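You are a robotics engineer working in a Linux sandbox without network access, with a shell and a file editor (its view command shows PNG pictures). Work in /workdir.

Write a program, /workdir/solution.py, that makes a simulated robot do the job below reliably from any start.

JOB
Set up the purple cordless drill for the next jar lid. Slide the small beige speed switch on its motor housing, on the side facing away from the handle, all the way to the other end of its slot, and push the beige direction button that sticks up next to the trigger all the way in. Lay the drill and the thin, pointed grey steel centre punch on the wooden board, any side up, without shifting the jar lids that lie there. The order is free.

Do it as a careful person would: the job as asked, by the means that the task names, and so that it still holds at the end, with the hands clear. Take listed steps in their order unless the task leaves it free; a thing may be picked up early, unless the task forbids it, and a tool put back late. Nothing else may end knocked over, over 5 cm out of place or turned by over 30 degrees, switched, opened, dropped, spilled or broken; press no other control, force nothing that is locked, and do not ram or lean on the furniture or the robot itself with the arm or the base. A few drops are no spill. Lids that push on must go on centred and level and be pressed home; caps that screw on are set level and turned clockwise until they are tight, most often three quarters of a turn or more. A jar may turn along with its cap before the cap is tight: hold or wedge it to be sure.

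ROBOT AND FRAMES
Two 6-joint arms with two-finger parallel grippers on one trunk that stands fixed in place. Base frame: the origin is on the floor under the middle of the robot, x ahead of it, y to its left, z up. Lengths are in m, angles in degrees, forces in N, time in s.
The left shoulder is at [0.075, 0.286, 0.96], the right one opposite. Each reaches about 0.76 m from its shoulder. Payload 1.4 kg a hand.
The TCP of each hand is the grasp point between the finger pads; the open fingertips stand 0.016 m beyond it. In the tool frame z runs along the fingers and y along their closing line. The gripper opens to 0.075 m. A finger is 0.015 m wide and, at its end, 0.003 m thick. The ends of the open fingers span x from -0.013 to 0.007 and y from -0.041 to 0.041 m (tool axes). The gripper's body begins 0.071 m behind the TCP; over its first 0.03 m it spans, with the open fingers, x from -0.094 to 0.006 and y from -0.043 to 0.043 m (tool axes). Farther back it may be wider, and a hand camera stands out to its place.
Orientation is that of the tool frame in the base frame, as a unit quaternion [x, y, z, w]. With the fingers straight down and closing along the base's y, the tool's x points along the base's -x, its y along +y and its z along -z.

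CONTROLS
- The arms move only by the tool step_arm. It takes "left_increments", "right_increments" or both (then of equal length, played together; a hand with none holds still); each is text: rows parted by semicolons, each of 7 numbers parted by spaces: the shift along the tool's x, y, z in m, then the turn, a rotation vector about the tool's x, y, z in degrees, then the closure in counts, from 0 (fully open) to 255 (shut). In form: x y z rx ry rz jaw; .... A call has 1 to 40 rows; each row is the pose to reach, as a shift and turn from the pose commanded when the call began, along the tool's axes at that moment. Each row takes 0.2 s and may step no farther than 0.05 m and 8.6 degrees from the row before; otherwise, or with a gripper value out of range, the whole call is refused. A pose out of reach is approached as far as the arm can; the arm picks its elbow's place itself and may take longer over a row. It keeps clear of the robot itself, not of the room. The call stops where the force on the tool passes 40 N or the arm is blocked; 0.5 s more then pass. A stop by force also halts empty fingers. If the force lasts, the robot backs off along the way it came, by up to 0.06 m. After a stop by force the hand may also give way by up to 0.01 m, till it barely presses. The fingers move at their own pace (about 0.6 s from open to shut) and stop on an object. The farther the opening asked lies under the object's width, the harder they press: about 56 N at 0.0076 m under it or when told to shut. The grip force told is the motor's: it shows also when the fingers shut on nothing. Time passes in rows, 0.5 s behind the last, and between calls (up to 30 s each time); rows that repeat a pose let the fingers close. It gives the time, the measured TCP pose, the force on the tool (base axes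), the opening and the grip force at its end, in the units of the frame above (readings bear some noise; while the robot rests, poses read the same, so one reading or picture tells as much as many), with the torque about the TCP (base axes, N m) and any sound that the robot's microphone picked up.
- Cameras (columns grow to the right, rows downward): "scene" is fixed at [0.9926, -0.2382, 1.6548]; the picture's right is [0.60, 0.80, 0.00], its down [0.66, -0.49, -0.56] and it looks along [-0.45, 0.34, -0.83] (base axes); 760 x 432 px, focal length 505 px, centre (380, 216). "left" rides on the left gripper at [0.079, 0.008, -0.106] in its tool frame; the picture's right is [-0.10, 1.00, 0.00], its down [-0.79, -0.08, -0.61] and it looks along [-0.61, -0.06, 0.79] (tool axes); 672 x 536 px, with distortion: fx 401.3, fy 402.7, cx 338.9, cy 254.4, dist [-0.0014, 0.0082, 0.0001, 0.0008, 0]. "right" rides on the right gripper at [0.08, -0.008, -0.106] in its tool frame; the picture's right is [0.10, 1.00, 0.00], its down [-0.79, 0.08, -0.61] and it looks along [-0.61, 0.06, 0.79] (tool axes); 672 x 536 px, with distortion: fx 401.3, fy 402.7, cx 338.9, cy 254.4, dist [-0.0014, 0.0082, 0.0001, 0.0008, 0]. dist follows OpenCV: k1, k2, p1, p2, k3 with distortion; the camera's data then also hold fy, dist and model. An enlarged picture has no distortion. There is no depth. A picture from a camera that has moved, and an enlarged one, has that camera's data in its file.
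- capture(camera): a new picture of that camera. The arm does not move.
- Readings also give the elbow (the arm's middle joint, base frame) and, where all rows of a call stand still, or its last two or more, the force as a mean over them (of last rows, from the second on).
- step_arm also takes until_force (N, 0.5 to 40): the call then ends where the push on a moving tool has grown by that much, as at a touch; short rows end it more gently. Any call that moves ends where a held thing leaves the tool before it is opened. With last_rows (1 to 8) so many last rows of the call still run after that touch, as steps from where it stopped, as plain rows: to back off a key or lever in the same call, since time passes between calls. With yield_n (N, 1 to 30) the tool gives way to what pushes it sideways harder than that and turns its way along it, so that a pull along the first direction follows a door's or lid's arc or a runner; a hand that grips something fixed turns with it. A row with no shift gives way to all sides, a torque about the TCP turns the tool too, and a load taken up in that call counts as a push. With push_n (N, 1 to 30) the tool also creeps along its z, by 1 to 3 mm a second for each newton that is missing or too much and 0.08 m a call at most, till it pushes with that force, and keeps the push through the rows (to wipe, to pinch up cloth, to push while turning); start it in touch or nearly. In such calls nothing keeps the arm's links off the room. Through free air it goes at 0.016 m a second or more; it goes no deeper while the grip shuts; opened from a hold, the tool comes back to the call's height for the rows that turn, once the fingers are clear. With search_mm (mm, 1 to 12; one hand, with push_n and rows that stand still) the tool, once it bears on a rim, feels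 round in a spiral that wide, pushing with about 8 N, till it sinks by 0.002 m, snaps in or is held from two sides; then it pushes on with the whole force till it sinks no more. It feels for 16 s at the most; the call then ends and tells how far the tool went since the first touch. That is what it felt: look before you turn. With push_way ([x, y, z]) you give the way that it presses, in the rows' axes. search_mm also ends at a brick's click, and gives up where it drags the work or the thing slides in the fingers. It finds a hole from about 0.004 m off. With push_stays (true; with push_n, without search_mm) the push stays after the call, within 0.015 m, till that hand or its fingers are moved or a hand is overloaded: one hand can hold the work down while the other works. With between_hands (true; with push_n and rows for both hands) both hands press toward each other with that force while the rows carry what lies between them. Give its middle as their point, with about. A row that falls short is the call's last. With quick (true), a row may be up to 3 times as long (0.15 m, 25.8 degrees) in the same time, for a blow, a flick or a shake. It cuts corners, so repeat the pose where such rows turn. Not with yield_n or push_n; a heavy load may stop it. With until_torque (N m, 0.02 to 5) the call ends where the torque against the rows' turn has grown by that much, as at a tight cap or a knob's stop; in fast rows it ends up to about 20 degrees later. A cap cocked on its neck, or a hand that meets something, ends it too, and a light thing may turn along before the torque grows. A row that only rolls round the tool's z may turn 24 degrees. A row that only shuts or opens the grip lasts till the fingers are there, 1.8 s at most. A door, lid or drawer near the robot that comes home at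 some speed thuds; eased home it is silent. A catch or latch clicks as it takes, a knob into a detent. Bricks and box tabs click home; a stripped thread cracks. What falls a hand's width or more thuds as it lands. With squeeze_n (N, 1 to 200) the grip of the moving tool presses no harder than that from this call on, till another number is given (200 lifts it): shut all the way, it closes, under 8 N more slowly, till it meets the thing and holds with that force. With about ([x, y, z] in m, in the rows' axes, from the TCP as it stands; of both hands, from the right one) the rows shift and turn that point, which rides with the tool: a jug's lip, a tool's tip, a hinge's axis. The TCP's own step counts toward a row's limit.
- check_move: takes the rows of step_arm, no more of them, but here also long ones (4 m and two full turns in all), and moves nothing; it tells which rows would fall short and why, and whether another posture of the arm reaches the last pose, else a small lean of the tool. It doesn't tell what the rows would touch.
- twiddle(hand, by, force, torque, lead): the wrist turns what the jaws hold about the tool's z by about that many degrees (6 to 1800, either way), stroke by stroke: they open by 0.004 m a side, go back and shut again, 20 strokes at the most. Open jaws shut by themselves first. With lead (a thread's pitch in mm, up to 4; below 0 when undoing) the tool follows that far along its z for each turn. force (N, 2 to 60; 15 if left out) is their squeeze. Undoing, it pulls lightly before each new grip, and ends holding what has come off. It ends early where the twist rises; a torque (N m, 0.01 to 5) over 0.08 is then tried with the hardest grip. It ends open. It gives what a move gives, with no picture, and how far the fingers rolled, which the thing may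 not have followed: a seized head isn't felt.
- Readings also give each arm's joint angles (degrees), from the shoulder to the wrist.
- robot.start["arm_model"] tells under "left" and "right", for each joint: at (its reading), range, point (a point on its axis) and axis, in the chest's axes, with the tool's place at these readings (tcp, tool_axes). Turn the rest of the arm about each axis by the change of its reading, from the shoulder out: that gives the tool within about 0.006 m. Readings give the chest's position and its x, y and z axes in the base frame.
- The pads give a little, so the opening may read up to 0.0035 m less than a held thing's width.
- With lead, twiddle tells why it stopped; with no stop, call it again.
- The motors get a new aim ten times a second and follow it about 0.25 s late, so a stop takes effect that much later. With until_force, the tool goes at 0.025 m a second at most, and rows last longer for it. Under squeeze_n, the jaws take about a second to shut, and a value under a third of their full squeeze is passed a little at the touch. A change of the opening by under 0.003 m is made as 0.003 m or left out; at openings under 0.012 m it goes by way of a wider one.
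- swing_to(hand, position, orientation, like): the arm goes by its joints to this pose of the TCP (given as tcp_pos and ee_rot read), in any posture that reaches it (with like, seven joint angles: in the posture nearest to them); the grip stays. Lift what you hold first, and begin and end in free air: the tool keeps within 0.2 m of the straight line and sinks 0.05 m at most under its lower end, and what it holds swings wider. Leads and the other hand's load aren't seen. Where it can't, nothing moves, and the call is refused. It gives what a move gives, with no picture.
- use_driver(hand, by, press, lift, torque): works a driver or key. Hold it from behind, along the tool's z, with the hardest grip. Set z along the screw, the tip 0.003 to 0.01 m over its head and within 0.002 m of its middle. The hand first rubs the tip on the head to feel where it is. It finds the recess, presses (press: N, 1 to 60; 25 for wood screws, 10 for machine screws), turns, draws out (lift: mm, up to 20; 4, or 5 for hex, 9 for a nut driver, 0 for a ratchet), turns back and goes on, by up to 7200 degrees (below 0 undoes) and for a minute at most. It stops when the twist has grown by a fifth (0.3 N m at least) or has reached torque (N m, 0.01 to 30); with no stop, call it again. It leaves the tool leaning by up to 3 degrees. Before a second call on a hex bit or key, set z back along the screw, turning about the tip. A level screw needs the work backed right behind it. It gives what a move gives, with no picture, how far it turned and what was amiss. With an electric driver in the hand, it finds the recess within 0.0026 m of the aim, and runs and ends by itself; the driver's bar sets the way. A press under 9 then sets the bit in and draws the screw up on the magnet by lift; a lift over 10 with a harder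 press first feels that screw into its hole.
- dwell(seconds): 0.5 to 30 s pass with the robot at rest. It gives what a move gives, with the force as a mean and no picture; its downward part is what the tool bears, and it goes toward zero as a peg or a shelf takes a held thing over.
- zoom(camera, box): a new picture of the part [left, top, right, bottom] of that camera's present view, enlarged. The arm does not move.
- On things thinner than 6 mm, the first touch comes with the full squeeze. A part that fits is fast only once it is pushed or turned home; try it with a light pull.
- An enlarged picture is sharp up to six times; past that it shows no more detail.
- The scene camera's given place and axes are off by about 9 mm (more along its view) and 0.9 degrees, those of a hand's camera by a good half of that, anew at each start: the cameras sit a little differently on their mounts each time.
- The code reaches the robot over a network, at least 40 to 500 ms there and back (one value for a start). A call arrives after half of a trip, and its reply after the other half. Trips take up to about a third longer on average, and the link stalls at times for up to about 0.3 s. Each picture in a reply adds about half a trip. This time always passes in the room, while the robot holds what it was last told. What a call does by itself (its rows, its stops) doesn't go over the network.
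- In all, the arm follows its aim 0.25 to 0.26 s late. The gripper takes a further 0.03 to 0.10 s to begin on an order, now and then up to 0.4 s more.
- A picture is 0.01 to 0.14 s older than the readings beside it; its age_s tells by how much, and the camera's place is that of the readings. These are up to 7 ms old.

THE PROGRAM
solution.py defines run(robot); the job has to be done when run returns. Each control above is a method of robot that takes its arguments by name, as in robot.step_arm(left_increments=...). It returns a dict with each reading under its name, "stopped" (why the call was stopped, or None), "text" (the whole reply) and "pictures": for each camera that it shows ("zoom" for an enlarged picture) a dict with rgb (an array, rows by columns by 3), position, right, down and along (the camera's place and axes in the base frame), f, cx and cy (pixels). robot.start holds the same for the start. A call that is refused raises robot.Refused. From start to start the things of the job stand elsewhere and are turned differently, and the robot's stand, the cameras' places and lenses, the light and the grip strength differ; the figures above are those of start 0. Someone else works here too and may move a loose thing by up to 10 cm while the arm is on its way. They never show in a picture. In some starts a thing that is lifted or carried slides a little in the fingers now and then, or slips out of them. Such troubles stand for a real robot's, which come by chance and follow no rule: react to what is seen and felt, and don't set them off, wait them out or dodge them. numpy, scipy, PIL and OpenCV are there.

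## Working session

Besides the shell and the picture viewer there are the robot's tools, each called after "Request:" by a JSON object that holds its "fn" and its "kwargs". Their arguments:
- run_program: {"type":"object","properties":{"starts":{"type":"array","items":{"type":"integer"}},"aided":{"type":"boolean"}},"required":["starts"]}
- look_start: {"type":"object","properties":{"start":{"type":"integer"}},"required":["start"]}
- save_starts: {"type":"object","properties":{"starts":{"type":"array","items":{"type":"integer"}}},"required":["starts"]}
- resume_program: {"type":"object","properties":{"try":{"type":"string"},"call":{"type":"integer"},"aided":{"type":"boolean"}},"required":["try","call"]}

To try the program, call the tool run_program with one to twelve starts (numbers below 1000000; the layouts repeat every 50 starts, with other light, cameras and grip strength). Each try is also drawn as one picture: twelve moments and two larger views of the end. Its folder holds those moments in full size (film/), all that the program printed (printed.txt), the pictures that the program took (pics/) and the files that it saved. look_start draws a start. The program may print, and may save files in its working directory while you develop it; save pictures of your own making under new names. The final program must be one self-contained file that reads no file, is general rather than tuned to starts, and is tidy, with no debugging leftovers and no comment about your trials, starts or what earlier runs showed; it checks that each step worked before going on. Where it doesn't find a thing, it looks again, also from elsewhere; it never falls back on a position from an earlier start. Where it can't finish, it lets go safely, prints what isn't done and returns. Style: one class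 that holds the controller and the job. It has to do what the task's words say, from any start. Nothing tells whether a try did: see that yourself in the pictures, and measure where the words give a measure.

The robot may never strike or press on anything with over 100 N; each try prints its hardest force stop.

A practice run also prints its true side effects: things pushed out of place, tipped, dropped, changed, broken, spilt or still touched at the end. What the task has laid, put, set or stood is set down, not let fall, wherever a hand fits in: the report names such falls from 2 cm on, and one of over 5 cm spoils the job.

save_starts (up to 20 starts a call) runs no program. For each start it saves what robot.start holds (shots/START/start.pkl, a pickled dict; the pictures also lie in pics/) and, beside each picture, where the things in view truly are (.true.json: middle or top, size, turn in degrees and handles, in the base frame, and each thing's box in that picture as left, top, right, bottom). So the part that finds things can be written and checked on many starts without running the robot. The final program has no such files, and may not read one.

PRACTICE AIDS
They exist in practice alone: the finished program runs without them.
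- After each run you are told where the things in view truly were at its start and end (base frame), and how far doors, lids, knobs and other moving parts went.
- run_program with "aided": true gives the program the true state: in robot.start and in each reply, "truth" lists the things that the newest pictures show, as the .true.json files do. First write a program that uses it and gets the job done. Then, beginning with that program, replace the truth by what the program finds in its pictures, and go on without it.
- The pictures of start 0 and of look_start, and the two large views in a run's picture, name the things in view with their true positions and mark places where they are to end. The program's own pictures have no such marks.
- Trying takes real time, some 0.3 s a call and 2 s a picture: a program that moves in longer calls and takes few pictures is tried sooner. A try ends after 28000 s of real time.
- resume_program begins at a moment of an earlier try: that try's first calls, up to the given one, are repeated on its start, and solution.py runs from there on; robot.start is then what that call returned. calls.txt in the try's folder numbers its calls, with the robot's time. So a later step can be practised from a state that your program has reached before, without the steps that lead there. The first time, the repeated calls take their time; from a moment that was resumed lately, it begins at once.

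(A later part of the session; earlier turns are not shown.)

Request:
{"fn": "run_program", "kwargs": {"starts": [531735,77236,606037,680339,617590,302023,81326,151782,494788,324791,886804,282634], "aided": false}}

```text
start 531735: the program ran to its end; ended at 393 s after 216 calls; force stops 0; side effects: none; picture: runs/039_start531735/film.png
truly, at the start (base frame, m): drill speed switch middle [0.634, -0.249, 0.793], slid to 0.0 (shut 0.0, open 0.009); drill direction switch middle [0.682, -0.211, 0.797], slid to 0.004 (shut -0.004, open 0.004); cordless drill middle [0.707, -0.195, 0.793], turned 135.0 degrees; backing board top [0.598, 0.245, 0.793], turned 39.0 degrees; centre punch middle [0.471, -0.006, 0.765], turned -136.0 degrees; pine backing board middle [0.637, 0.278, 0.776], turned 39.0 degrees; chalk marker middle [0.389, 0.363, 0.768], turned -41.0 degrees; tall chalkboard sticker middle [0.304, 0.39, 0.761], turned -49.0 degrees; oval chalkboard sticker middle [0.256, 0.426, 0.761], turned -49.0 degrees; marker cap middle [0.422, 0.401, 0.768], turned -41.0 degrees; oval chalkboard sticker middle [0.292, 0.457, 0.761], turned -49.0 degrees; sticker card middle [0.332, 0.453, 0.76], turned -49.0 degrees; long chalkboard sticker middle [0.347, 0.465, 0.761], turned -49.0 degrees
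truly, at the end (base frame, m): drill speed switch middle [0.622, 0.137, 0.826], slid to 0.009 (shut 0.0, open 0.009); drill direction switch middle [0.575, 0.177, 0.822], slid to -0.004 (shut -0.004, open 0.004); cordless drill middle [0.557, 0.201, 0.826], turned -132.0 degrees; centre punch middle [0.606, 0.318, 0.798], turned -84.0 degrees; pine backing board middle [0.637, 0.278, 0.776], turned 39.0 degrees; binder cover middle [0.176, 0.644, 0.792], turned to -0.0 degrees (shut 0.0, open 100.0); punched card page middle [0.18, 0.641, 0.764], turned -39.0 degrees; ring binder middle [0.177, 0.644, 0.774], turned -39.0 degrees; oval chalkboard sticker middle [0.256, 0.426, 0.761], turned -49.0 degrees; oval chalkboard sticker middle [0.292, 0.457, 0.761], turned -49.0 degrees; sticker card middle [0.332, 0.453, 0.76], turned -49.0 degrees; tall chalkboard sticker middle [0.304, 0.39, 0.761], turned -49.0 degrees; long chalkboard sticker middle [0.347, 0.465, 0.761], turned -49.0 degrees; square chalkboard sticker middle [0.36, 0.516, 0.761], turned -49.0 degrees; oval chalkboard sticker middle [0.398, 0.47, 0.761], turned -49.0 degrees; chalk marker middle [0.389, 0.363, 0.768], turned -41.0 degrees
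truly, parts that move: drill speed switch slides from 0 (shut) to 9 (open) mm: 0 at the start, 0 to 9 on the way, 9 at the end; drill direction switch slides from -4 (shut) to 4 (open) mm: 4 at the start, -4 to 4 on the way, -4 at the end; binder cover turns from 0 (shut) to 100 (open) degrees: -0 at the start, -0 to -0 on the way, -0 at the end; binder rings turns from 0 (shut) to 35 (open) degrees: -0 at the start, -0 to -0 on the way, -0 at the end; binder spine turns from 0 (shut) to 88 (open) degrees: -0 at the start, -0 to -0 on the way, -0 at the end; drill chuck turns from 0 (shut) to 360 (open) degrees: -0 at the start, -0.2 to -0 on the way, -0.2 at the end; drill trigger slides from 0 (shut) to 7 (open) mm: -0 at the start, -0 to -0 on the way, -0 at the end
Trouble: the punch isn't where it was seen.
The job is done.

start 77236: the program ran to its end; ended at 350 s after 163 calls; force stops 0; side effects: none; picture: runs/039_start77236/film.png
truly, at the start (base frame, m): drill speed switch middle [0.563, -0.249, 0.793], slid to 0.0 (shut 0.0, open 0.009); drill direction switch middle [0.612, -0.211, 0.797], slid to 0.004 (shut -0.004, open 0.004); cordless drill middle [0.637, -0.195, 0.793], turned 135.0 degrees; backing board top [0.549, 0.278, 0.793], turned -43.0 degrees; centre punch middle [0.347, 0.028, 0.765], turned -125.0 degrees; pine backing board middle [0.586, 0.245, 0.776], turned -43.0 degrees; chalk marker middle [0.318, 0.363, 0.768], turned -41.0 degrees; screw band middle [0.606, 0.17, 0.801], turned 18.0 degrees; drilled jar lid middle [0.606, 0.17, 0.796], turned 18.0 degrees; marker cap middle [0.351, 0.401, 0.768], turned -41.0 degrees; tall chalkboard sticker middle [0.234, 0.39, 0.761], turned -49.0 degrees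; drill chuck middle [0.525, -0.169, 0.793], turned to -0.0 degrees (shut 0.0, open 360.0); oval chalkboard sticker middle [0.186, 0.426, 0.761], turned -49.0 degrees; sticker card middle [0.261, 0.453, 0.76], turned -49.0 degrees; long chalkboard sticker middle [0.276, 0.464, 0.761], turned -49.0 degrees; oval chalkboard sticker middle [0.222, 0.457, 0.761], turned -49.0 degrees
truly, at the end (base frame, m): drill direction switch middle [0.535, 0.344, 0.822], slid to -0.004 (shut -0.004, open 0.004); cordless drill middle [0.512, 0.325, 0.826], turned -38.0 degrees; backing board top [0.549, 0.278, 0.793], turned -43.0 degrees; centre punch middle [0.563, 0.248, 0.798], turned -121.0 degrees; pine backing board middle [0.586, 0.245, 0.776], turned -43.0 degrees; binder cover middle [0.105, 0.644, 0.792], turned to -0.0 degrees (shut 0.0, open 100.0); punched card page middle [0.109, 0.641, 0.764], turned -39.0 degrees; oval chalkboard sticker middle [0.222, 0.457, 0.761], turned -49.0 degrees; oval chalkboard sticker middle [0.186, 0.426, 0.761], turned -49.0 degrees; ring binder middle [0.106, 0.644, 0.774], turned -39.0 degrees; sticker card middle [0.261, 0.453, 0.76], turned -49.0 degrees; square chalkboard sticker middle [0.289, 0.516, 0.761], turned -49.0 degrees; long chalkboard sticker middle [0.276, 0.464, 0.761], turned -49.0 degrees; tall chalkboard sticker middle [0.234, 0.39, 0.761], turned -49.0 degrees; oval chalkboard sticker middle [0.327, 0.47, 0.761], turned -49.0 degrees; chalk marker middle [0.318, 0.363, 0.768], turned -41.0 degrees
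truly, parts that move: drill speed switch slides from 0 (shut) to 9 (open) mm: 0 at the start, 0 to 9 on the way, 9 at the end; drill direction switch slides from -4 (shut) to 4 (open) mm: 4 at the start, -4 to 4 on the way, -4 at the end; drill chuck turns from 0 (shut) to 360 (open) degrees: -0 at the start, -0.1 to -0 on the way, -0.1 at the end; binder cover turns from 0 (shut) to 100 (open) degrees: -0 at the start, -0 to -0 on the way, -0 at the end; drill trigger slides from 0 (shut) to 7 (open) mm: -0 at the start, -0 to -0 on the way, -0 at the end; clippers handle turns from 0 (shut) to 20 (open) degrees: 20 at the start, 20 to 20 on the way, 20 at the end
The job is done.

start 606037: the program ran to its end; ended at 305 s after 166 calls; force stops 0; side effects: none; picture: runs/039_start606037/film.png
truly, at the start (base frame, m): drill speed switch middle [0.563, -0.249, 0.793], slid to 0.0 (shut 0.0, open 0.009); cordless drill middle [0.637, -0.195, 0.793], turned 135.0 degrees; backing board top [0.539, 0.296, 0.793], turned -52.0 degrees; centre punch middle [0.33, 0.215, 0.765], turned -40.0 degrees; pine backing board middle [0.571, 0.257, 0.776], turned -52.0 degrees; chalk marker middle [0.318, 0.363, 0.768], turned -41.0 degrees; tall chalkboard sticker middle [0.234, 0.39, 0.761], turned -49.0 degrees; screw band middle [0.579, 0.18, 0.801], turned 9.0 degrees; drilled jar lid middle [0.579, 0.18, 0.796], turned 9.0 degrees; marker cap middle [0.351, 0.401, 0.768], turned -41.0 degrees; oval chalkboard sticker middle [0.186, 0.426, 0.761], turned -49.0 degrees; drill chuck middle [0.525, -0.169, 0.793], turned to -0.0 degrees (shut 0.0, open 360.0); sticker card middle [0.261, 0.453, 0.76], turned -49.0 degrees
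truly, at the end (base frame, m): cordless drill middle [0.512, 0.35, 0.826], turned -42.0 degrees; backing board top [0.539, 0.296, 0.793], turned -52.0 degrees; centre punch middle [0.535, 0.243, 0.798], turned -117.0 degrees; pine backing board middle [0.571, 0.257, 0.776], turned -52.0 degrees; binder cover middle [0.105, 0.644, 0.792], turned to -0.0 degrees (shut 0.0, open 100.0); punched card page middle [0.109, 0.641, 0.764], turned -39.0 degrees; ring binder middle [0.106, 0.644, 0.774], turned -39.0 degrees; oval chalkboard sticker middle [0.222, 0.457, 0.761], turned -49.0 degrees; oval chalkboard sticker middle [0.186, 0.426, 0.761], turned -49.0 degrees; sticker card middle [0.261, 0.453, 0.76], turned -49.0 degrees; square chalkboard sticker middle [0.289, 0.516, 0.761], turned -49.0 degrees; long chalkboard sticker middle [0.276, 0.464, 0.761], turned -49.0 degrees; tall chalkboard sticker middle [0.234, 0.39, 0.761], turned -49.0 degrees; oval chalkboard sticker middle [0.327, 0.47, 0.761], turned -49.0 degrees; chalk marker middle [0.379, 0.605, 0.768], turned -122.0 degrees; chalk marker middle [0.318, 0.363, 0.768], turned -41.0 degrees
truly, parts that move: drill speed switch slides from 0 (shut) to 9 (open) mm: 0 at the start, 0 to 9 on the way, 9 at the end; drill chuck turns from 0 (shut) to 360 (open) degrees: -0 at the start, -0.1 to -0 on the way, -0.1 at the end; binder cover turns from 0 (shut) to 100 (open) degrees: -0 at the start, -0 to -0 on the way, -0 at the end; drill trigger slides from 0 (shut) to 7 (open) mm: -0 at the start, -0 to -0 on the way, -0 at the end; drill direction switch slides from -4 (shut) to 4 (open) mm: 4 at the start, -4 to 4 on the way, -4 at the end; clippers handle turns from 0 (shut) to 20 (open) degrees: 20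 at the start, 20 to 20 on the way, 20 at the end
The job is done.

start 680339: the program ran to its end; ended at 369 s after 194 calls; force stops 0; side effects: none; picture: runs/039_start680339/film.png
truly, at the start (base frame, m): drill speed switch middle [0.633, -0.249, 0.793], slid to 0.0 (shut 0.0, open 0.009); drill direction switch middle [0.682, -0.212, 0.797], slid to 0.004 (shut -0.004, open 0.004); cordless drill middle [0.707, -0.195, 0.793], turned 135.0 degrees; backing board top [0.576, 0.248, 0.793], turned -52.0 degrees; centre punch middle [0.398, 0.042, 0.765], turned -121.0 degrees; pine backing board middle [0.607, 0.209, 0.776], turned -52.0 degrees; chalk marker middle [0.389, 0.363, 0.768], turned -41.0 degrees; tall chalkboard sticker middle [0.304, 0.39, 0.761], turned -49.0 degrees; screw band middle [0.614, 0.132, 0.801], turned 9.0 degrees; drilled jar lid middle [0.614, 0.132, 0.796], turned 9.0 degrees; oval chalkboard sticker middle [0.257, 0.426, 0.761], turned -49.0 degrees; marker cap middle [0.422, 0.401, 0.768], turned -41.0 degrees; drill chuck middle [0.595, -0.169, 0.793], turned to -0.0 degrees (shut 0.0, open 360.0)
truly, at the end (base frame, m): drill direction switch middle [0.58, 0.332, 0.822], slid to -0.004 (shut -0.004, open 0.004); cordless drill middle [0.555, 0.315, 0.826], turned -44.0 degrees; backing board top [0.576, 0.248, 0.793], turned -52.0 degrees; centre punch middle [0.575, 0.211, 0.798], turned -128.0 degrees; pine backing board middle [0.607, 0.209, 0.776], turned -52.0 degrees; binder cover middle [0.176, 0.644, 0.792], turned to -0.0 degrees (shut 0.0, open 100.0); punched card page middle [0.18, 0.641, 0.764], turned -39.0 degrees; oval chalkboard sticker middle [0.257, 0.426, 0.761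], turned -49.0 degrees; ring binder middle [0.177, 0.643, 0.774], turned -39.0 degrees; oval chalkboard sticker middle [0.293, 0.457, 0.761], turned -49.0 degrees; sticker card middle [0.332, 0.453, 0.76], turned -49.0 degrees; tall chalkboard sticker middle [0.304, 0.39, 0.761], turned -49.0 degrees; long chalkboard sticker middle [0.347, 0.464, 0.761], turned -49.0 degrees; square chalkboard sticker middle [0.36, 0.516, 0.761], turned -49.0 degrees; oval chalkboard sticker middle [0.398, 0.47, 0.761], turned -49.0 degrees; chalk marker middle [0.389, 0.363, 0.768], turned -41.0 degrees
truly, parts that move: drill speed switch slides from 0 (shut) to 9 (open) mm: 0 at the start, 0 to 9 on the way, 9 at the end; drill direction switch slides from -4 (shut) to 4 (open) mm: 4 at the start, -4 to 4 on the way, -4 at the end; drill chuck turns from 0 (shut) to 360 (open) degrees: -0 at the start, -0.1 to -0 on the way, -0.1 at the end; binder cover turns from 0 (shut) to 100 (open) degrees: -0 at the start, -0 to -0 on the way, -0 at the end; drill trigger slides from 0 (shut) to 7 (open) mm: -0 at the start, -0 to -0 on the way, -0 at the end
The job is done.

start 617590: the program ran to its end; ended at 406 s after 199 calls; force stops 0; side effects: none; picture: runs/039_start617590/film.png
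truly, at the start (base frame, m): drill speed switch middle [0.598, -0.284, 0.793], slid to 0.0 (shut 0.0, open 0.009); cordless drill middle [0.672, -0.231, 0.793], turned 135.0 degrees; backing board top [0.579, 0.207, 0.793], turned -66.0 degrees; centre punch middle [0.381, -0.036, 0.765], turned 34.0 degrees; pine backing board middle [0.6, 0.162, 0.776], turned -66.0 degrees; chalk marker middle [0.354, 0.327, 0.768], turned -41.0 degrees; screw band middle [0.59, 0.085, 0.801], turned -5.0 degrees; drilled jar lid middle [0.59, 0.085, 0.796], turned -5.0 degrees; tall chalkboard sticker middle [0.269, 0.354, 0.761], turned -49.0 degrees; marker cap middle [0.387, 0.366, 0.768], turned -41.0 degrees; oval chalkboard sticker middle [0.221, 0.39, 0.761], turned -49.0 degrees; drill chuck middle [0.56, -0.205, 0.793], turned to -0.0 degrees (shut 0.0, open 360.0); sticker card middle [0.297, 0.417, 0.76], turned -49.0 degrees; oval chalkboard sticker middle [0.257, 0.422, 0.761], turned -49.0 degrees; long chalkboard sticker middle [0.312, 0.429, 0.761], turned -49.0 degrees
truly, at the end (base frame, m): drill direction switch middle [0.607, 0.301, 0.822], slid to -0.004 (shut -0.004, open 0.004); cordless drill middle [0.578, 0.293, 0.826], turned -63.0 degrees; backing board top [0.579, 0.207, 0.793], turned -66.0 degrees; centre punch middle [0.546, 0.157, 0.798], turned 53.0 degrees; pine backing board middle [0.6, 0.162, 0.776], turned -66.0 degrees; binder cover middle [0.141, 0.609, 0.792], turned to -0.0 degrees (shut 0.0, open 100.0); punched card page middle [0.145, 0.605, 0.764], turned -39.0 degrees; ring binder middle [0.141, 0.608, 0.774], turned -39.0 degrees; oval chalkboard sticker middle [0.257, 0.422, 0.761], turned -49.0 degrees; oval chalkboard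 sticker middle [0.221, 0.39, 0.761], turned -49.0 degrees; square chalkboard sticker middle [0.324, 0.48, 0.761], turned -49.0 degrees; sticker card middle [0.297, 0.417, 0.76], turned -49.0 degrees; long chalkboard sticker middle [0.312, 0.429, 0.761], turned -49.0 degrees; tall chalkboard sticker middle [0.269, 0.354, 0.761], turned -49.0 degrees; oval chalkboard sticker middle [0.362, 0.435, 0.761], turned -49.0 degrees; chalk marker middle [0.414, 0.57, 0.768], turned -122.0 degrees
truly, parts that move: drill speed switch slides from 0 (shut) to 9 (open) mm: 0 at the start, 0 to 9 on the way, 9 at the end; drill chuck turns from 0 (shut) to 360 (open) degrees: -0 at the start, -0.2 to -0 on the way, -0.2 at the end; binder cover turns from 0 (shut) to 100 (open) degrees: -0 at the start, -0 to -0 on the way, -0 at the end; binder rings turns from 0 (shut) to 35 (open) degrees: -0 at the start, -0 to -0 on the way, -0 at the end; binder spine turns from 0 (shut) to 88 (open) degrees: -0 at the start, -0 to -0 on the way, -0 at the end; drill trigger slides from 0 (shut) to 7 (open) mm: -0 at the start, -0 to -0 on the way, -0 at the end; drill direction switch slides from -4 (shut) to 4 (open) mm: 4 at the start, -4 to 4 on the way, -4 at the end
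The job is done.

start 302023: the program ran to its end; ended at 339 s after 173 calls; force stops 0; side effects: none; picture: runs/039_start302023/film.png
truly, at the start (base frame, m): drill speed switch middle [0.322, -0.174, 0.793], slid to 0.0 (shut 0.0, open 0.009); drill direction switch middle [0.383, -0.182, 0.797], slid to 0.004 (shut -0.004, open 0.004); cordless drill middle [0.412, -0.188, 0.793], turned 90.0 degrees; backing board top [0.734, 0.053, 0.793], turned 179.0 degrees; centre punch middle [0.491, 0.295, 0.765], turned 123.0 degrees; pine backing board middle [0.684, 0.053, 0.776], turned 179.0 degrees; drill trigger middle [0.401, -0.165, 0.793], slid to -0.0 (shut 0.0, open 0.007); drill chuck middle [0.351, -0.091, 0.793], turned to -0.0 degrees (shut 0.0, open 360.0); battery pack middle [0.509, -0.194, 0.793], turned 90.0 degrees; screw band middle [0.526, -0.007, 0.801], turned -106.0 degrees; pilot-holed jar lid middle [0.526, -0.007, 0.796], turned -106.0 degrees; screw band middle [0.62, 0.095, 0.801], turned -120.0 degrees; drilled jar lid middle [0.62, 0.095, 0.796], turned -120.0 degrees; original almond milk bottle middle [0.56, -0.53, 0.871], turned -105.0 degrees; clippers handle middle [0.713, -0.3, 0.765], turned to 20.0 degrees (shut 0.0, open 20.0)
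truly, at the end (base frame, m): drill speed switch middle [0.759, 0.125, 0.826], slid to 0.009 (shut 0.0, open 0.009); drill direction switch middle [0.7, 0.138, 0.822], slid to -0.004 (shut -0.004, open 0.004); cordless drill middle [0.672, 0.151, 0.826], turned -103.0 degrees; backing board top [0.734, 0.053, 0.793], turned 179.0 degrees; centre punch middle [0.629, 0.018, 0.798], turned 155.0 degrees; pine backing board middle [0.684, 0.053, 0.776], turned 179.0 degrees
truly, parts that move: drill speed switch slides from 0 (shut) to 9 (open) mm: 0 at the start, 0 to 9 on the way, 9 at the end; drill direction switch slides from -4 (shut) to 4 (open) mm: 4 at the start, -4 to 4 on the way, -4 at the end; drill trigger slides from 0 (shut) to 7 (open) mm: -0 at the start, -0 to -0 on the way, -0 at the end; drill chuck turns from 0 (shut) to 360 (open) degrees: -0 at the start, -0.1 to -0 on the way, -0.1 at the end; clippers handle turns from 0 (shut) to 20 (open) degrees: 20 at the start, 20 to 20 on the way, 20 at the end
The job is done.

start 81326: the program ran to its end; ended at 373 s after 193 calls; force stops 0; side effects: none; picture: runs/039_start81326/film.png
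truly, at the start (base frame, m): drill speed switch middle [0.598, -0.284, 0.793], slid to 0.0 (shut 0.0, open 0.009); drill direction switch middle [0.647, -0.247, 0.797], slid to 0.004 (shut -0.004, open 0.004); cordless drill middle [0.672, -0.231, 0.793], turned 135.0 degrees; backing board top [0.742, 0.224, 0.793], turned -130.0 degrees; centre punch middle [0.354, 0.172, 0.765], turned -56.0 degrees; pine backing board middle [0.711, 0.185, 0.776], turned -130.0 degrees; chalk marker middle [0.354, 0.327, 0.768], turned -41.0 degrees; tall chalkboard sticker middle [0.269, 0.354, 0.761], turned -49.0 degrees; marker cap middle [0.387, 0.366, 0.768], turned -41.0 degrees; oval chalkboard sticker middle [0.221, 0.39, 0.761], turned -49.0 degrees; sticker card middle [0.297, 0.417, 0.76], turned -49.0 degrees; oval chalkboard sticker middle [0.257, 0.422, 0.761], turned -49.0 degrees; long chalkboard sticker middle [0.312, 0.429, 0.761], turned -49.0 degrees; screw band middle [0.638, 0.161, 0.801], turned -69.0 degrees; drilled jar lid middle [0.638, 0.161, 0.796], turned -69.0 degrees; screw band middle [0.657, 0.025, 0.801], turned -55.0 degrees
truly, at the end (base frame, m): drill speed switch middle [0.805, 0.288, 0.826], slid to 0.009 (shut 0.0, open 0.009); drill direction switch middle [0.745, 0.28, 0.822], slid to -0.004 (shut -0.004, open 0.004); cordless drill middle [0.715, 0.282, 0.826], turned -83.0 degrees; backing board top [0.743, 0.224, 0.793], turned -130.0 degrees; centre punch middle [0.668, 0.216, 0.798], turned 12.0 degrees; pine backing board middle [0.711, 0.185, 0.776], turned -130.0 degrees; binder cover middle [0.141, 0.609, 0.792], turned to -0.0 degrees (shut 0.0, open 100.0); punched card page middle [0.145, 0.605, 0.764], turned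 -39.0 degrees; ring binder middle [0.141, 0.608, 0.774], turned -39.0 degrees; oval chalkboard sticker middle [0.257, 0.422, 0.761], turned -49.0 degrees; oval chalkboard sticker middle [0.221, 0.39, 0.761], turned -49.0 degrees; square chalkboard sticker middle [0.324, 0.48, 0.761], turned -49.0 degrees; sticker card middle [0.297, 0.417, 0.76], turned -49.0 degrees; long chalkboard sticker middle [0.312, 0.429, 0.761], turned -49.0 degrees; tall chalkboard sticker middle [0.269, 0.354, 0.761], turned -49.0 degrees; oval chalkboard sticker middle [0.362, 0.435, 0.761], turned -49.0 degrees
truly, parts that move: drill speed switch slides from 0 (shut) to 9 (open) mm: 0 at the start, 0 to 9 on the way, 9 at the end; drill direction switch slides from -4 (shut) to 4 (open) mm: 4 at the start, -4 to 4 on the way, -4 at the end; binder cover turns from 0 (shut) to 100 (open) degrees: -0 at the start, -0 to -0 on the way, -0 at the end; drill chuck turns from 0 (shut) to 360 (open) degrees: -0 at the start, -0 to -0 on the way, -0 at the end; drill trigger slides from 0 (shut) to 7 (open) mm: -0 at the start, -0 to -0 on the way, -0 at the end; binder spine turns from 0 (shut) to 88 (open) degrees: -0 at the start, -0 to -0 on the way, -0 at the end
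The job is done.

start 151782: the program ran to its end; ended at 350 s after 179 calls; force stops 0; side effects: none; picture: runs/039_start151782/film.png
truly, at the start (base frame, m): cordless drill middle [0.672, -0.231, 0.793], turned 135.0 degrees; backing board top [0.554, 0.036, 0.793], turned 128.0 degrees; centre punch middle [0.258, 0.021, 0.765], turned 13.0 degrees; pine backing board middle [0.522, 0.075, 0.776], turned 128.0 degrees; screw band middle [0.376, 0.159, 0.801], turned -157.0 degrees; pilot-holed jar lid middle [0.376, 0.159, 0.796], turned -157.0 degrees; screw band middle [0.513, 0.151, 0.801], turned -171.0 degrees; drilled jar lid middle [0.513, 0.151, 0.796], turned -171.0 degrees; drill chuck middle [0.56, -0.205, 0.793], turned to -0.0 degrees (shut 0.0, open 360.0)
truly, at the end (base frame, m): cordless drill middle [0.528, -0.05, 0.826], turned -172.0 degrees; backing board top [0.554, 0.036, 0.793], turned 128.0 degrees; centre punch middle [0.434, 0.058, 0.798], turned 74.0 degrees; pine backing board middle [0.522, 0.075, 0.776], turned 128.0 degrees
truly, parts that move: drill chuck turns from 0 (shut) to 360 (open) degrees: -0 at the start, -0 to -0 on the way, -0 at the end; drill trigger slides from 0 (shut) to 7 (open) mm: -0 at the start, -0 to -0 on the way, -0 at the end; drill speed switch slides from 0 (shut) to 9 (open) mm: 0 at the start, 0 to 9 on the way, 9 at the end; drill direction switch slides from -4 (shut) to 4 (open) mm: 4 at the start, -4 to 4 on the way, -4 at the end; clippers handle turns from 0 (shut) to 20 (open) degrees: 20 at the start, 20 to 20 on the way, 20 at the end; binder cover turns from 0 (shut) to 100 (open) degrees: -0 at the start, -0 to -0 on the way, -0 at the end; binder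 rings turns from 0 (shut) to 35 (open) degrees: -0 at the start, -0 to -0 on the way, -0 at the end
The job is done.

start 494788: the program ran to its end; ended at 370 s after 200 calls; force stops 0; side effects: none; picture: runs/039_start494788/film.png
truly, at the start (base frame, m): drill direction switch middle [0.647, -0.247, 0.797], slid to 0.004 (shut -0.004, open 0.004); cordless drill middle [0.672, -0.231, 0.793], turned 135.0 degrees; backing board top [0.692, 0.17, 0.793], turned -149.0 degrees; centre punch middle [0.393, 0.009, 0.765], turned 111.0 degrees; pine backing board middle [0.65, 0.143, 0.776], turned -149.0 degrees; screw band middle [0.548, 0.009, 0.801], turned -74.0 degrees; pilot-holed jar lid middle [0.548, 0.009, 0.796], turned -74.0 degrees; chalk marker middle [0.354, 0.327, 0.768], turned -41.0 degrees; screw band middle [0.573, 0.144, 0.801], turned -88.0 degrees; drilled jar lid middle [0.573, 0.144, 0.796], turned -88.0 degrees; tall chalkboard sticker middle [0.269, 0.354, 0.761], turned -49.0 degrees; marker cap middle [0.387, 0.366, 0.768], turned -41.0 degrees; oval chalkboard sticker middle [0.221, 0.39, 0.761], turned -49.0 degrees; drill chuck middle [0.56, -0.205, 0.793], turned to -0.0 degrees (shut 0.0, open 360.0); sticker card middle [0.297, 0.417, 0.76], turned -49.0 degrees; oval chalkboard sticker middle [0.257, 0.422, 0.761], turned -49.0 degrees
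truly, at the end (base frame, m): drill speed switch middle [0.794, 0.244, 0.826], slid to 0.009 (shut 0.0, open 0.009); drill direction switch middle [0.734, 0.245, 0.822], slid to -0.004 (shut -0.004, open 0.004); cordless drill middle [0.704, 0.252, 0.826], turned -91.0 degrees; backing board top [0.692, 0.17, 0.793], turned -149.0 degrees; centre punch middle [0.683, 0.155, 0.798], turned 144.0 degrees; pine backing board middle [0.65, 0.143, 0.776], turned -149.0 degrees; binder cover middle [0.141, 0.609, 0.792], turned to -0.0 degrees (shut 0.0, open 100.0); punched card page middle [0.145, 0.605, 0.764], turned -39.0 degrees; ring binder middle [0.141, 0.608, 0.774], turned -39.0 degrees; oval chalkboard sticker middle [0.257, 0.422, 0.761], turned -49.0 degrees; oval chalkboard sticker middle [0.221, 0.39, 0.761], turned -49.0 degrees; square chalkboard sticker middle [0.324, 0.48, 0.761], turned -49.0 degrees; sticker card middle [0.297, 0.417, 0.76], turned -49.0 degrees; long chalkboard sticker middle [0.312, 0.429, 0.761], turned -49.0 degrees; tall chalkboard sticker middle [0.269, 0.354, 0.761], turned -49.0 degrees; oval chalkboard sticker middle [0.362, 0.435, 0.761], turned -49.0 degrees
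truly, parts that move: drill direction switch slides from -4 (shut) to 4 (open) mm: 4 at the start, -4 to 4 on the way, -4 at the end; drill chuck turns from 0 (shut) to 360 (open) degrees: -0 at the start, -0.1 to -0 on the way, -0.1 at the end; binder cover turns from 0 (shut) to 100 (open) degrees: -0 at the start, -0 to -0 on the way, -0 at the end; drill trigger slides from 0 (shut) to 7 (open) mm: -0 at the start, -0 to -0 on the way, -0 at the end; drill speed switch slides from 0 (shut) to 9 (open) mm: 0 at the start, 0 to 9 on the way, 9 at the end
The job is done.

start 324791: the program ran to its end; ended at 364 s after 195 calls; force stops 0; side effects: none; picture: runs/039_start324791/film.png
truly, at the start (base frame, m): drill speed switch middle [0.598, -0.284, 0.793], slid to 0.0 (shut 0.0, open 0.009); drill direction switch middle [0.647, -0.247, 0.797], slid to 0.004 (shut -0.004, open 0.004); cordless drill middle [0.672, -0.231, 0.793], turned 135.0 degrees; backing board top [0.637, 0.109, 0.793], turned -143.0 degrees; centre punch middle [0.294, 0.109, 0.765], turned -93.0 degrees; pine backing board middle [0.597, 0.079, 0.776], turned -143.0 degrees; screw band middle [0.521, 0.072, 0.801], turned -82.0 degrees; drilled jar lid middle [0.521, 0.072, 0.796], turned -82.0 degrees; screw band middle [0.509, -0.065, 0.801], turned -68.0 degrees; pilot-holed jar lid middle [0.509, -0.065, 0.796], turned -68.0 degrees; chalk marker middle [0.354, 0.327, 0.768], turned -41.0 degrees; tall chalkboard sticker middle [0.269, 0.354, 0.761], turned -49.0 degrees; marker cap middle [0.387, 0.366, 0.768], turned -41.0 degrees; oval chalkboard sticker middle [0.221, 0.39, 0.761], turned -49.0 degrees; sticker card middle [0.297, 0.417, 0.76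], turned -49.0 degrees; oval chalkboard sticker middle [0.257, 0.422, 0.761], turned -49.0 degrees
truly, at the end (base frame, m): drill speed switch middle [0.718, 0.178, 0.826], slid to 0.009 (shut 0.0, open 0.009); cordless drill middle [0.628, 0.175, 0.826], turned -85.0 degrees; backing board top [0.637, 0.109, 0.793], turned -143.0 degrees; centre punch middle [0.595, 0.029, 0.798], turned -150.0 degrees; pine backing board middle [0.597, 0.079, 0.776], turned -143.0 degrees; binder cover middle [0.141, 0.609, 0.792], turned to -0.0 degrees (shut 0.0, open 100.0); punched card page middle [0.145, 0.605, 0.764], turned -39.0 degrees; ring binder middle [0.141, 0.608, 0.774], turned -39.0 degrees; oval chalkboard sticker middle [0.257, 0.422, 0.761], turned -49.0 degrees; oval chalkboard sticker middle [0.221, 0.39, 0.761], turned -49.0 degrees; square chalkboard sticker middle [0.324, 0.48, 0.761], turned -49.0 degrees; sticker card middle [0.297, 0.417, 0.76], turned -49.0 degrees; long chalkboard sticker middle [0.312, 0.429, 0.761], turned -49.0 degrees; tall chalkboard sticker middle [0.269, 0.354, 0.761], turned -49.0 degrees; oval chalkboard sticker middle [0.362, 0.435, 0.761], turned -49.0 degrees; chalk marker middle [0.414, 0.57, 0.768], turned -122.0 degrees
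truly, parts that move: drill speed switch slides from 0 (shut) to 9 (open) mm: 0 at the start, 0 to 9 on the way, 9 at the end; drill direction switch slides from -4 (shut) to 4 (open) mm: 4 at the start, -4 to 4 on the way, -4 at the end; binder cover turns from 0 (shut) to 100 (open) degrees: -0 at the start, -0 to -0 on the way, -0 at the end; drill chuck turns from 0 (shut) to 360 (open) degrees: -0 at the start, -0.1 to -0 on the way, -0.1 at the end; drill trigger slides from 0 (shut) to 7 (open) mm: -0 at the start, -0 to -0 on the way, -0 at the end
The job is done.

start 886804: the program ran to its end; ended at 408 s after 202 calls; force stops 0; side effects: none; picture: runs/039_start886804/film.png
truly, at the start (base frame, m): drill speed switch middle [0.633, -0.249, 0.793], slid to 0.0 (shut 0.0, open 0.009); drill direction switch middle [0.682, -0.212, 0.797], slid to 0.004 (shut -0.004, open 0.004); cordless drill middle [0.707, -0.195, 0.793], turned 135.0 degrees; backing board top [0.609, 0.208, 0.793], turned 40.0 degrees; centre punch middle [0.53, -0.034, 0.765], turned 90.0 degrees; pine backing board middle [0.647, 0.241, 0.776], turned 40.0 degrees; drill chuck middle [0.595, -0.169, 0.793], turned to -0.0 degrees (shut 0.0, open 360.0); chalk marker middle [0.389, 0.363, 0.768], turned -41.0 degrees; tall chalkboard sticker middle [0.304, 0.39, 0.761], turned -49.0 degrees; oval chalkboard sticker middle [0.257, 0.426, 0.761], turned -49.0 degrees; drill trigger middle [0.683, -0.187, 0.793], slid to -0.0 (shut 0.0, open 0.007); marker cap middle [0.422, 0.401, 0.768], turned -41.0 degrees; sticker card middle [0.332, 0.453, 0.76], turned -49.0 degrees; oval chalkboard sticker middle [0.293, 0.457, 0.761], turned -49.0 degrees
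truly, at the end (base frame, m): drill speed switch middle [0.62, 0.089, 0.826], slid to 0.009 (shut 0.0, open 0.009); drill direction switch middle [0.579, 0.134, 0.822], slid to -0.004 (shut -0.004, open 0.004); cordless drill middle [0.563, 0.159, 0.826], turned -138.0 degrees; backing board top [0.609, 0.208, 0.793], turned 40.0 degrees; centre punch middle [0.641, 0.231, 0.798], turned 141.0 degrees; pine backing board middle [0.647, 0.24, 0.776], turned 40.0 degrees; binder cover middle [0.176, 0.644, 0.792], turned to -0.0 degrees (shut 0.0, open 100.0); punched card page middle [0.18, 0.641, 0.764], turned -39.0 degrees; ring binder middle [0.177, 0.643, 0.774], turned -39.0 degrees; oval chalkboard sticker middle [0.257, 0.426, 0.761], turned -49.0 degrees; oval chalkboard sticker middle [0.293, 0.457, 0.761], turned -49.0 degrees; sticker card middle [0.332, 0.453, 0.76], turned -49.0 degrees; long chalkboard sticker middle [0.347, 0.464, 0.761], turned -49.0 degrees; tall chalkboard sticker middle [0.304, 0.39, 0.761], turned -49.0 degrees; square chalkboard sticker middle [0.36, 0.516, 0.761], turned -49.0 degrees; oval chalkboard sticker middle [0.398, 0.47, 0.761], turned -49.0 degrees
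truly, parts that move: drill speed switch slides from 0 (shut) to 9 (open) mm: 0 at the start, 0 to 9 on the way, 9 at the end; drill direction switch slides from -4 (shut) to 4 (open) mm: 4 at the start, -4 to 4 on the way, -4 at the end; drill chuck turns from 0 (shut) to 360 (open) degrees: -0 at the start, -29.1 to -0 on the way, -29.1 at the end; drill trigger slides from 0 (shut) to 7 (open) mm: -0 at the start, -0 to -0 on the way, -0 at the end; binder cover turns from 0 (shut) to 100 (open) degrees: -0 at the start, -0 to -0 on the way, -0 at the end
The job is done.

start 282634: the program ran to its end; ended at 332 s after 195 calls; force stops 0; side effects: none; picture: runs/039_start282634/film.png
truly, at the start (base frame, m): drill speed switch middle [0.634, -0.249, 0.793], slid to 0.0 (shut 0.0, open 0.009); drill direction switch middle [0.682, -0.211, 0.797], slid to 0.004 (shut -0.004, open 0.004); cordless drill middle [0.707, -0.195, 0.793], turned 135.0 degrees; backing board top [0.573, 0.191, 0.793], turned 66.0 degrees; centre punch middle [0.479, -0.061, 0.765], turned 109.0 degrees; pine backing board middle [0.593, 0.236, 0.776], turned 66.0 degrees; chalk marker middle [0.389, 0.363, 0.768], turned -41.0 degrees; tall chalkboard sticker middle [0.304, 0.39, 0.761], turned -49.0 degrees; oval chalkboard sticker middle [0.256, 0.426, 0.761], turned -49.0 degrees; marker cap middle [0.422, 0.401, 0.768], turned -41.0 degrees; drill chuck middle [0.595, -0.169, 0.793], turned to -0.0 degrees (shut 0.0, open 360.0)
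truly, at the end (base frame, m): drill speed switch middle [0.637, 0.079, 0.827], slid to 0.009 (shut 0.0, open 0.009); drill direction switch middle [0.584, 0.108, 0.822], slid to -0.004 (shut -0.004, open 0.004); cordless drill middle [0.561, 0.128, 0.827], turned -120.0 degrees; centre punch middle [0.586, 0.25, 0.798], turned 136.0 degrees; pine backing board middle [0.593, 0.236, 0.776], turned 66.0 degrees; binder cover middle [0.176, 0.644, 0.792], turned to -0.0 degrees (shut 0.0, open 100.0); punched card page middle [0.18, 0.641, 0.764], turned -39.0 degrees; ring binder middle [0.177, 0.644, 0.774], turned -39.0 degrees; oval chalkboard sticker middle [0.256, 0.426, 0.761], turned -49.0 degrees; oval chalkboard sticker middle [0.292, 0.457, 0.761], turned -49.0 degrees; sticker card middle [0.332, 0.453, 0.76], turned -49.0 degrees; tall chalkboard sticker middle [0.304, 0.39, 0.761], turned -49.0 degrees; long chalkboard sticker middle [0.347, 0.465, 0.761], turned -49.0 degrees; square chalkboard sticker middle [0.36, 0.516, 0.761], turned -49.0 degrees; oval chalkboard sticker middle [0.398, 0.47, 0.761], turned -49.0 degrees; chalk marker middle [0.389, 0.363, 0.768], turned -41.0 degrees
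truly, parts that move: drill speed switch slides from 0 (shut) to 9 (open) mm: 0 at the start, 0 to 9 on the way, 9 at the end; drill direction switch slides from -4 (shut) to 4 (open) mm: 4 at the start, -4 to 4 on the way, -4 at the end; drill chuck turns from 0 (shut) to 360 (open) degrees: -0 at the start, -0.1 to -0 on the way, -0.1 at the end; binder cover turns from 0 (shut) to 100 (open) degrees: -0 at the start, -0 to -0 on the way, -0 at the end; drill trigger slides from 0 (shut) to 7 (open) mm: -0 at the start, -0 to -0 on the way, -0 at the end; binder spine turns from 0 (shut) to 88 (open) degrees: -0 at the start, -0 to -0 on the way, -0 at the end
The job is done.
```

```bash
cd /workdir; ls runs/039_start886804 runs/039_start886804/film; ls runs/039_start886804/pics | grep png | tr '\n' ' '; head -c 1500 runs/039_start886804/calls.txt; grep -rl "chuck" runs/0[23]*/*.txt | head
```

```text
runs/039_start886804:
calls.txt
film
film.png
pics
printed.txt
solution.py

runs/039_start886804/film:
00_0s.png
01_12s.png
02_55s.png
03_70s.png
04_90s.png
05_133s.png
06_167s.png
07_198s.png
08_248s.png
09_281s.png
10_350s.png
11_408s.png
000_left.png 000_right.png 000_scene.png 007_scene.png 008_scene.png 009_zoom.png 014_left.png 016_left.png 019_left.png 021_left.png 026_left.png 031_left.png 044_scene.png 060_scene.png 061_zoom.png 066_right.png 069_right.png 072_right.png 097_scene.png 098_zoom.png 104_right.png 106_right.png 114_scene.png 126_scene.png 127_zoom.png 134_left.png 137_left.png 141_left.png 149_left.png 156_scene.png 157_zoom.png 162_left.png 165_left.png 174_right.png 177_right.png 179_right.png 189_right.png 204_scene.png 205_zoom.png 210_left.png 213_left.png 218_scene.png 229_scene.png 230_zoom.png 1 0.8 s swing_to
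2 4.7 s step_arm
3 5.5 s swing_to
4 11.2 s step_arm
5 11.3 s capture
6 12.2 s capture
7 14.8 s zoom
8 15.9 s swing_to
9 16.7 s swing_to
10 28.6 s step_arm
11 28.7 s capture
12 32.8 s step_arm
13 32.9 s capture
14 37.1 s step_arm
15 37.2 s capture
16 41.4 s step_arm
17 41.7 s capture
18 49.1 s step_arm
19 50.3 s step_arm
20 51.2 s step_arm
21 51.3 s capture
22 53.1 s step_arm
23 54.0 s step_arm
24 54.9 s step_arm
25 55.0 s capture
26 57.0 s step_arm
27 58.0 s step_arm
28 58.9 s step_arm
29 59.7 s step_arm
30 60.5 s step_arm
31 61.4 s step_arm
32 62.2 s step_arm
33 63.1 s step_arm
34 64.1 s step_arm
35 70.1 s step_arm
36 70.3 s capture
37 72.5 s step_arm
38 73.3 s step_arm
39 74.2 s step_arm
40 75.0 s step_arm
41 75.9 s step_arm
42 76.9 s step_arm
43 77.9 s step_arm
44 79.8 s step_arm
45 80.6 s swing_to
46 81.4 s swing_to
47 88.3 s step_arm
48 89.5 s step_arm
49 89.7 s capture
50 92.3 s zoom
51 93.3 s swing_to
52 94.1 s swing_to
53 105.2 s step_arm
54 105.3 s capture
55 109.5 s step_arm
56 110.3 s step_arm
57 110.5 s capture
58 117.9 s step_arm
59 118.0 s capture
60 125.4 s step_arm
61 126.2 s step_arm
62 127.0 s step_arm
63 127.9 s step_arm
64 129.6 s step_arm
65 132.9 s step_arm
66 135.1 s step_arm
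67 135.9 s step_arm
68 136.8 s step_arm
69 137.6 s step_arm
70 138.4 s step_arm
71 139.3 s step_arm
72 140.1 s step_arm
73 141.2 s step_arm
74 142.2 s step_arm
75 144.1 s step_arm
76 144.9 s swing_to
77 145.7 s swing_to
78 152.0 s step_arm
79 153.0 s step_arm
80 15
```

View /workdir/runs/039_start886804/film.png

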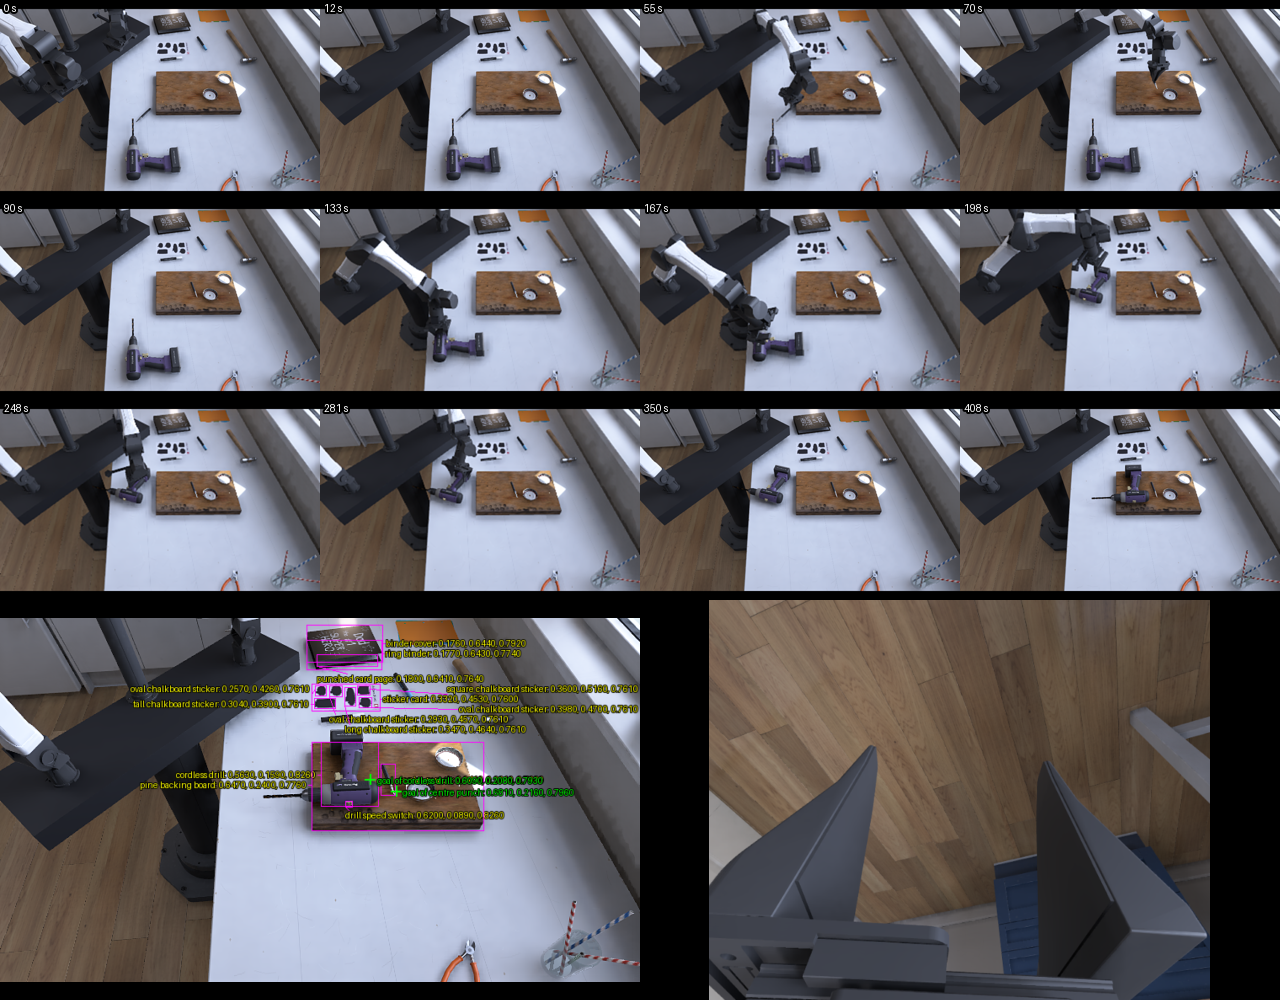

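```bash
cd /workdir; sed -n '59,202p' runs/039_start886804/calls.txt | awk '{printf "%s:%s%s ", $1, int($2), substr($4,1,2)}'; echo; cat > solution.py <<'E'
def run(robot):
    for t in robot.dwell(seconds=0.5).get("truth", []):
        pass
E
```

```text
59:118ca 60:125st 61:126st 62:127st 63:127st 64:129st 65:132st 66:135st 67:135st 68:136st 69:137st 70:138st 71:139st 72:140st 73:141st 74:142st 75:144st 76:144sw 77:145sw 78:152st 79:153st 80:153ca 81:156zo 82:157sw 83:157sw 84:166st 85:167st 86:167ca 87:174st 88:174ca 89:177st 90:178st 91:179st 92:181st 93:188st 94:188ca 95:191st 96:192st 97:193st 98:194st 99:195st 100:197st 101:198sw 102:199sw 103:206st 104:207st 105:207ca 106:209zo 107:210sw 108:211sw 109:218st 110:220st 111:220st 112:221ca 113:227st 114:228st 115:228ca 116:235st 117:235st 118:235ca 119:242st 120:243st 121:245st 122:247st 123:249st 124:249st 125:250ca 126:257st 127:258sw 128:258sw 129:264st 130:265st 131:265ca 132:268zo 133:269sw 134:269sw 135:277st 136:278st 137:278ca 138:281st 139:281ca 140:286st 141:286st 142:288st 143:291st 144:298st 145:299st 146:300st 147:300ca 148:302st 149:303st 150:303ca 151:305st 152:305ca 153:307st 154:308st 155:309st 156:310st 157:314st 158:318st 159:319st 160:320st 161:320ca 162:323st 163:325st 164:326st 165:327st 166:328st 167:329st 168:331st 169:332sw 170:339st 171:340st 172:341sw 173:348st 174:349st 175:349ca 176:352zo 177:353sw 178:354sw 179:362st 180:363st 181:363ca 182:369st 183:370ca 184:376st 185:377st 186:379st 187:384st 188:384ca 189:388st 190:388st 191:389st 192:390st 193:391st 194:393st 195:394sw 196:395sw 197:402st 198:403st 199:403ca 200:406zo 201:407sw 202:407sw 
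```

Request:
{"fn": "resume_program", "kwargs": {"try": "039_start886804", "call": 80, "aided": true}}

```text
start 886804: the program ran to its end; ended at 154 s after 1 calls; force stops 0; side effects: none; picture: runs/040_start886804/film.png
truly, at the start (base frame, m): drill speed switch middle [0.633, -0.249, 0.793], slid to 0.0 (shut 0.0, open 0.009); drill direction switch middle [0.682, -0.212, 0.797], slid to 0.004 (shut -0.004, open 0.004); cordless drill middle [0.707, -0.195, 0.793], turned 135.0 degrees; backing board top [0.609, 0.208, 0.793], turned 40.0 degrees; centre punch middle [0.53, -0.034, 0.765], turned 90.0 degrees; pine backing board middle [0.647, 0.241, 0.776], turned 40.0 degrees; drill chuck middle [0.595, -0.169, 0.793], turned to -0.0 degrees (shut 0.0, open 360.0); chalk marker middle [0.389, 0.363, 0.768], turned -41.0 degrees; tall chalkboard sticker middle [0.304, 0.39, 0.761], turned -49.0 degrees; oval chalkboard sticker middle [0.257, 0.426, 0.761], turned -49.0 degrees; drill trigger middle [0.683, -0.187, 0.793], slid to -0.0 (shut 0.0, open 0.007); marker cap middle [0.422, 0.401, 0.768], turned -41.0 degrees; sticker card middle [0.332, 0.453, 0.76], turned -49.0 degrees; oval chalkboard sticker middle [0.293, 0.457, 0.761], turned -49.0 degrees
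truly, at the end (base frame, m): cordless drill middle [0.611, -0.179, 0.793], turned 133.0 degrees; backing board top [0.609, 0.208, 0.793], turned 40.0 degrees; centre punch middle [0.641, 0.231, 0.798], turned 141.0 degrees; pine backing board middle [0.647, 0.241, 0.776], turned 40.0 degrees; binder cover middle [0.176, 0.644, 0.792], turned to -0.0 degrees (shut 0.0, open 100.0); punched card page middle [0.18, 0.641, 0.764], turned -39.0 degrees; ring binder middle [0.177, 0.643, 0.774], turned -39.0 degrees; oval chalkboard sticker middle [0.257, 0.426, 0.761], turned -49.0 degrees; oval chalkboard sticker middle [0.293, 0.457, 0.761], turned -49.0 degrees; sticker card middle [0.332, 0.453, 0.76], turned -49.0 degrees; long chalkboard sticker middle [0.347, 0.464, 0.761], turned -49.0 degrees; tall chalkboard sticker middle [0.304, 0.39, 0.761], turned -49.0 degrees; square chalkboard sticker middle [0.36, 0.516, 0.761], turned -49.0 degrees; oval chalkboard sticker middle [0.398, 0.47, 0.761], turned -49.0 degrees; chalk marker middle [0.389, 0.363, 0.768], turned -41.0 degrees; marker cap middle [0.422, 0.401, 0.768], turned -41.0 degrees
truly, parts that move: drill speed switch slides from 0 (shut) to 9 (open) mm: 0 at the start, 0 to 0 on the way, 0 at the end; drill direction switch slides from -4 (shut) to 4 (open) mm: 4 at the start, 4 to 4 on the way, 4 at the end; drill chuck turns from 0 (shut) to 360 (open) degrees: -0 at the start, -0 to -0 on the way, -0 at the end; drill trigger slides from 0 (shut) to 7 (open) mm: -0 at the start, -0 to -0 on the way, -0 at the end; binder cover turns from 0 (shut) to 100 (open) degrees: -0 at the start, -0 to -0 on the way, -0 at the end
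```

Request:
{"fn": "resume_program", "kwargs": {"try": "039_start886804", "call": 105, "aided": true}}

```text
start 886804: the program ran to its end; ended at 209 s after 1 calls; force stops 0; side effects: none; picture: runs/041_start886804/film.png
truly, at the start (base frame, m): drill speed switch middle [0.633, -0.249, 0.793], slid to 0.0 (shut 0.0, open 0.009); drill direction switch middle [0.682, -0.212, 0.797], slid to 0.004 (shut -0.004, open 0.004); cordless drill middle [0.707, -0.195, 0.793], turned 135.0 degrees; backing board top [0.609, 0.208, 0.793], turned 40.0 degrees; centre punch middle [0.53, -0.034, 0.765], turned 90.0 degrees; pine backing board middle [0.647, 0.241, 0.776], turned 40.0 degrees; drill chuck middle [0.595, -0.169, 0.793], turned to -0.0 degrees (shut 0.0, open 360.0); chalk marker middle [0.389, 0.363, 0.768], turned -41.0 degrees; tall chalkboard sticker middle [0.304, 0.39, 0.761], turned -49.0 degrees; oval chalkboard sticker middle [0.257, 0.426, 0.761], turned -49.0 degrees; drill trigger middle [0.683, -0.187, 0.793], slid to -0.0 (shut 0.0, open 0.007); marker cap middle [0.422, 0.401, 0.768], turned -41.0 degrees; sticker card middle [0.332, 0.453, 0.76], turned -49.0 degrees; oval chalkboard sticker middle [0.293, 0.457, 0.761], turned -49.0 degrees
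truly, at the end (base frame, m): drill speed switch middle [0.402, -0.044, 0.793], slid to 0.0 (shut 0.0, open 0.009); cordless drill middle [0.382, 0.045, 0.793], turned -159.0 degrees; backing board top [0.609, 0.208, 0.793], turned 40.0 degrees; centre punch middle [0.641, 0.231, 0.798], turned 141.0 degrees; pine backing board middle [0.647, 0.241, 0.776], turned 40.0 degrees; binder cover middle [0.176, 0.644, 0.792], turned to -0.0 degrees (shut 0.0, open 100.0); punched card page middle [0.18, 0.641, 0.764], turned -39.0 degrees; ring binder middle [0.177, 0.643, 0.774], turned -39.0 degrees; oval chalkboard sticker middle [0.257, 0.426, 0.761], turned -49.0 degrees; oval chalkboard sticker middle [0.293, 0.457, 0.761], turned -49.0 degrees; binder spine middle [0.108, 0.699, 0.776], turned to -0.0 degrees (shut 0.0, open 88.0); sticker card middle [0.332, 0.453, 0.76], turned -49.0 degrees; long chalkboard sticker middle [0.347, 0.464, 0.761], turned -49.0 degrees; tall chalkboard sticker middle [0.304, 0.39, 0.761], turned -49.0 degrees; square chalkboard sticker middle [0.36, 0.516, 0.761], turned -49.0 degrees; oval chalkboard sticker middle [0.398, 0.47, 0.761], turned -49.0 degrees
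truly, parts that move: drill speed switch slides from 0 (shut) to 9 (open) mm: 0 at the start, 0 to 0 on the way, 0 at the end; drill direction switch slides from -4 (shut) to 4 (open) mm: 4 at the start, 4 to 4 on the way, 4 at the end; drill chuck turns from 0 (shut) to 360 (open) degrees: -0 at the start, -0.1 to -0 on the way, -0.1 at the end; drill trigger slides from 0 (shut) to 7 (open) mm: -0 at the start, -0 to -0 on the way, -0 at the end; binder cover turns from 0 (shut) to 100 (open) degrees: -0 at the start, -0 to -0 on the way, -0 at the end; binder spine turns from 0 (shut) to 88 (open) degrees: -0 at the start, -0 to -0 on the way, -0 at the end
```

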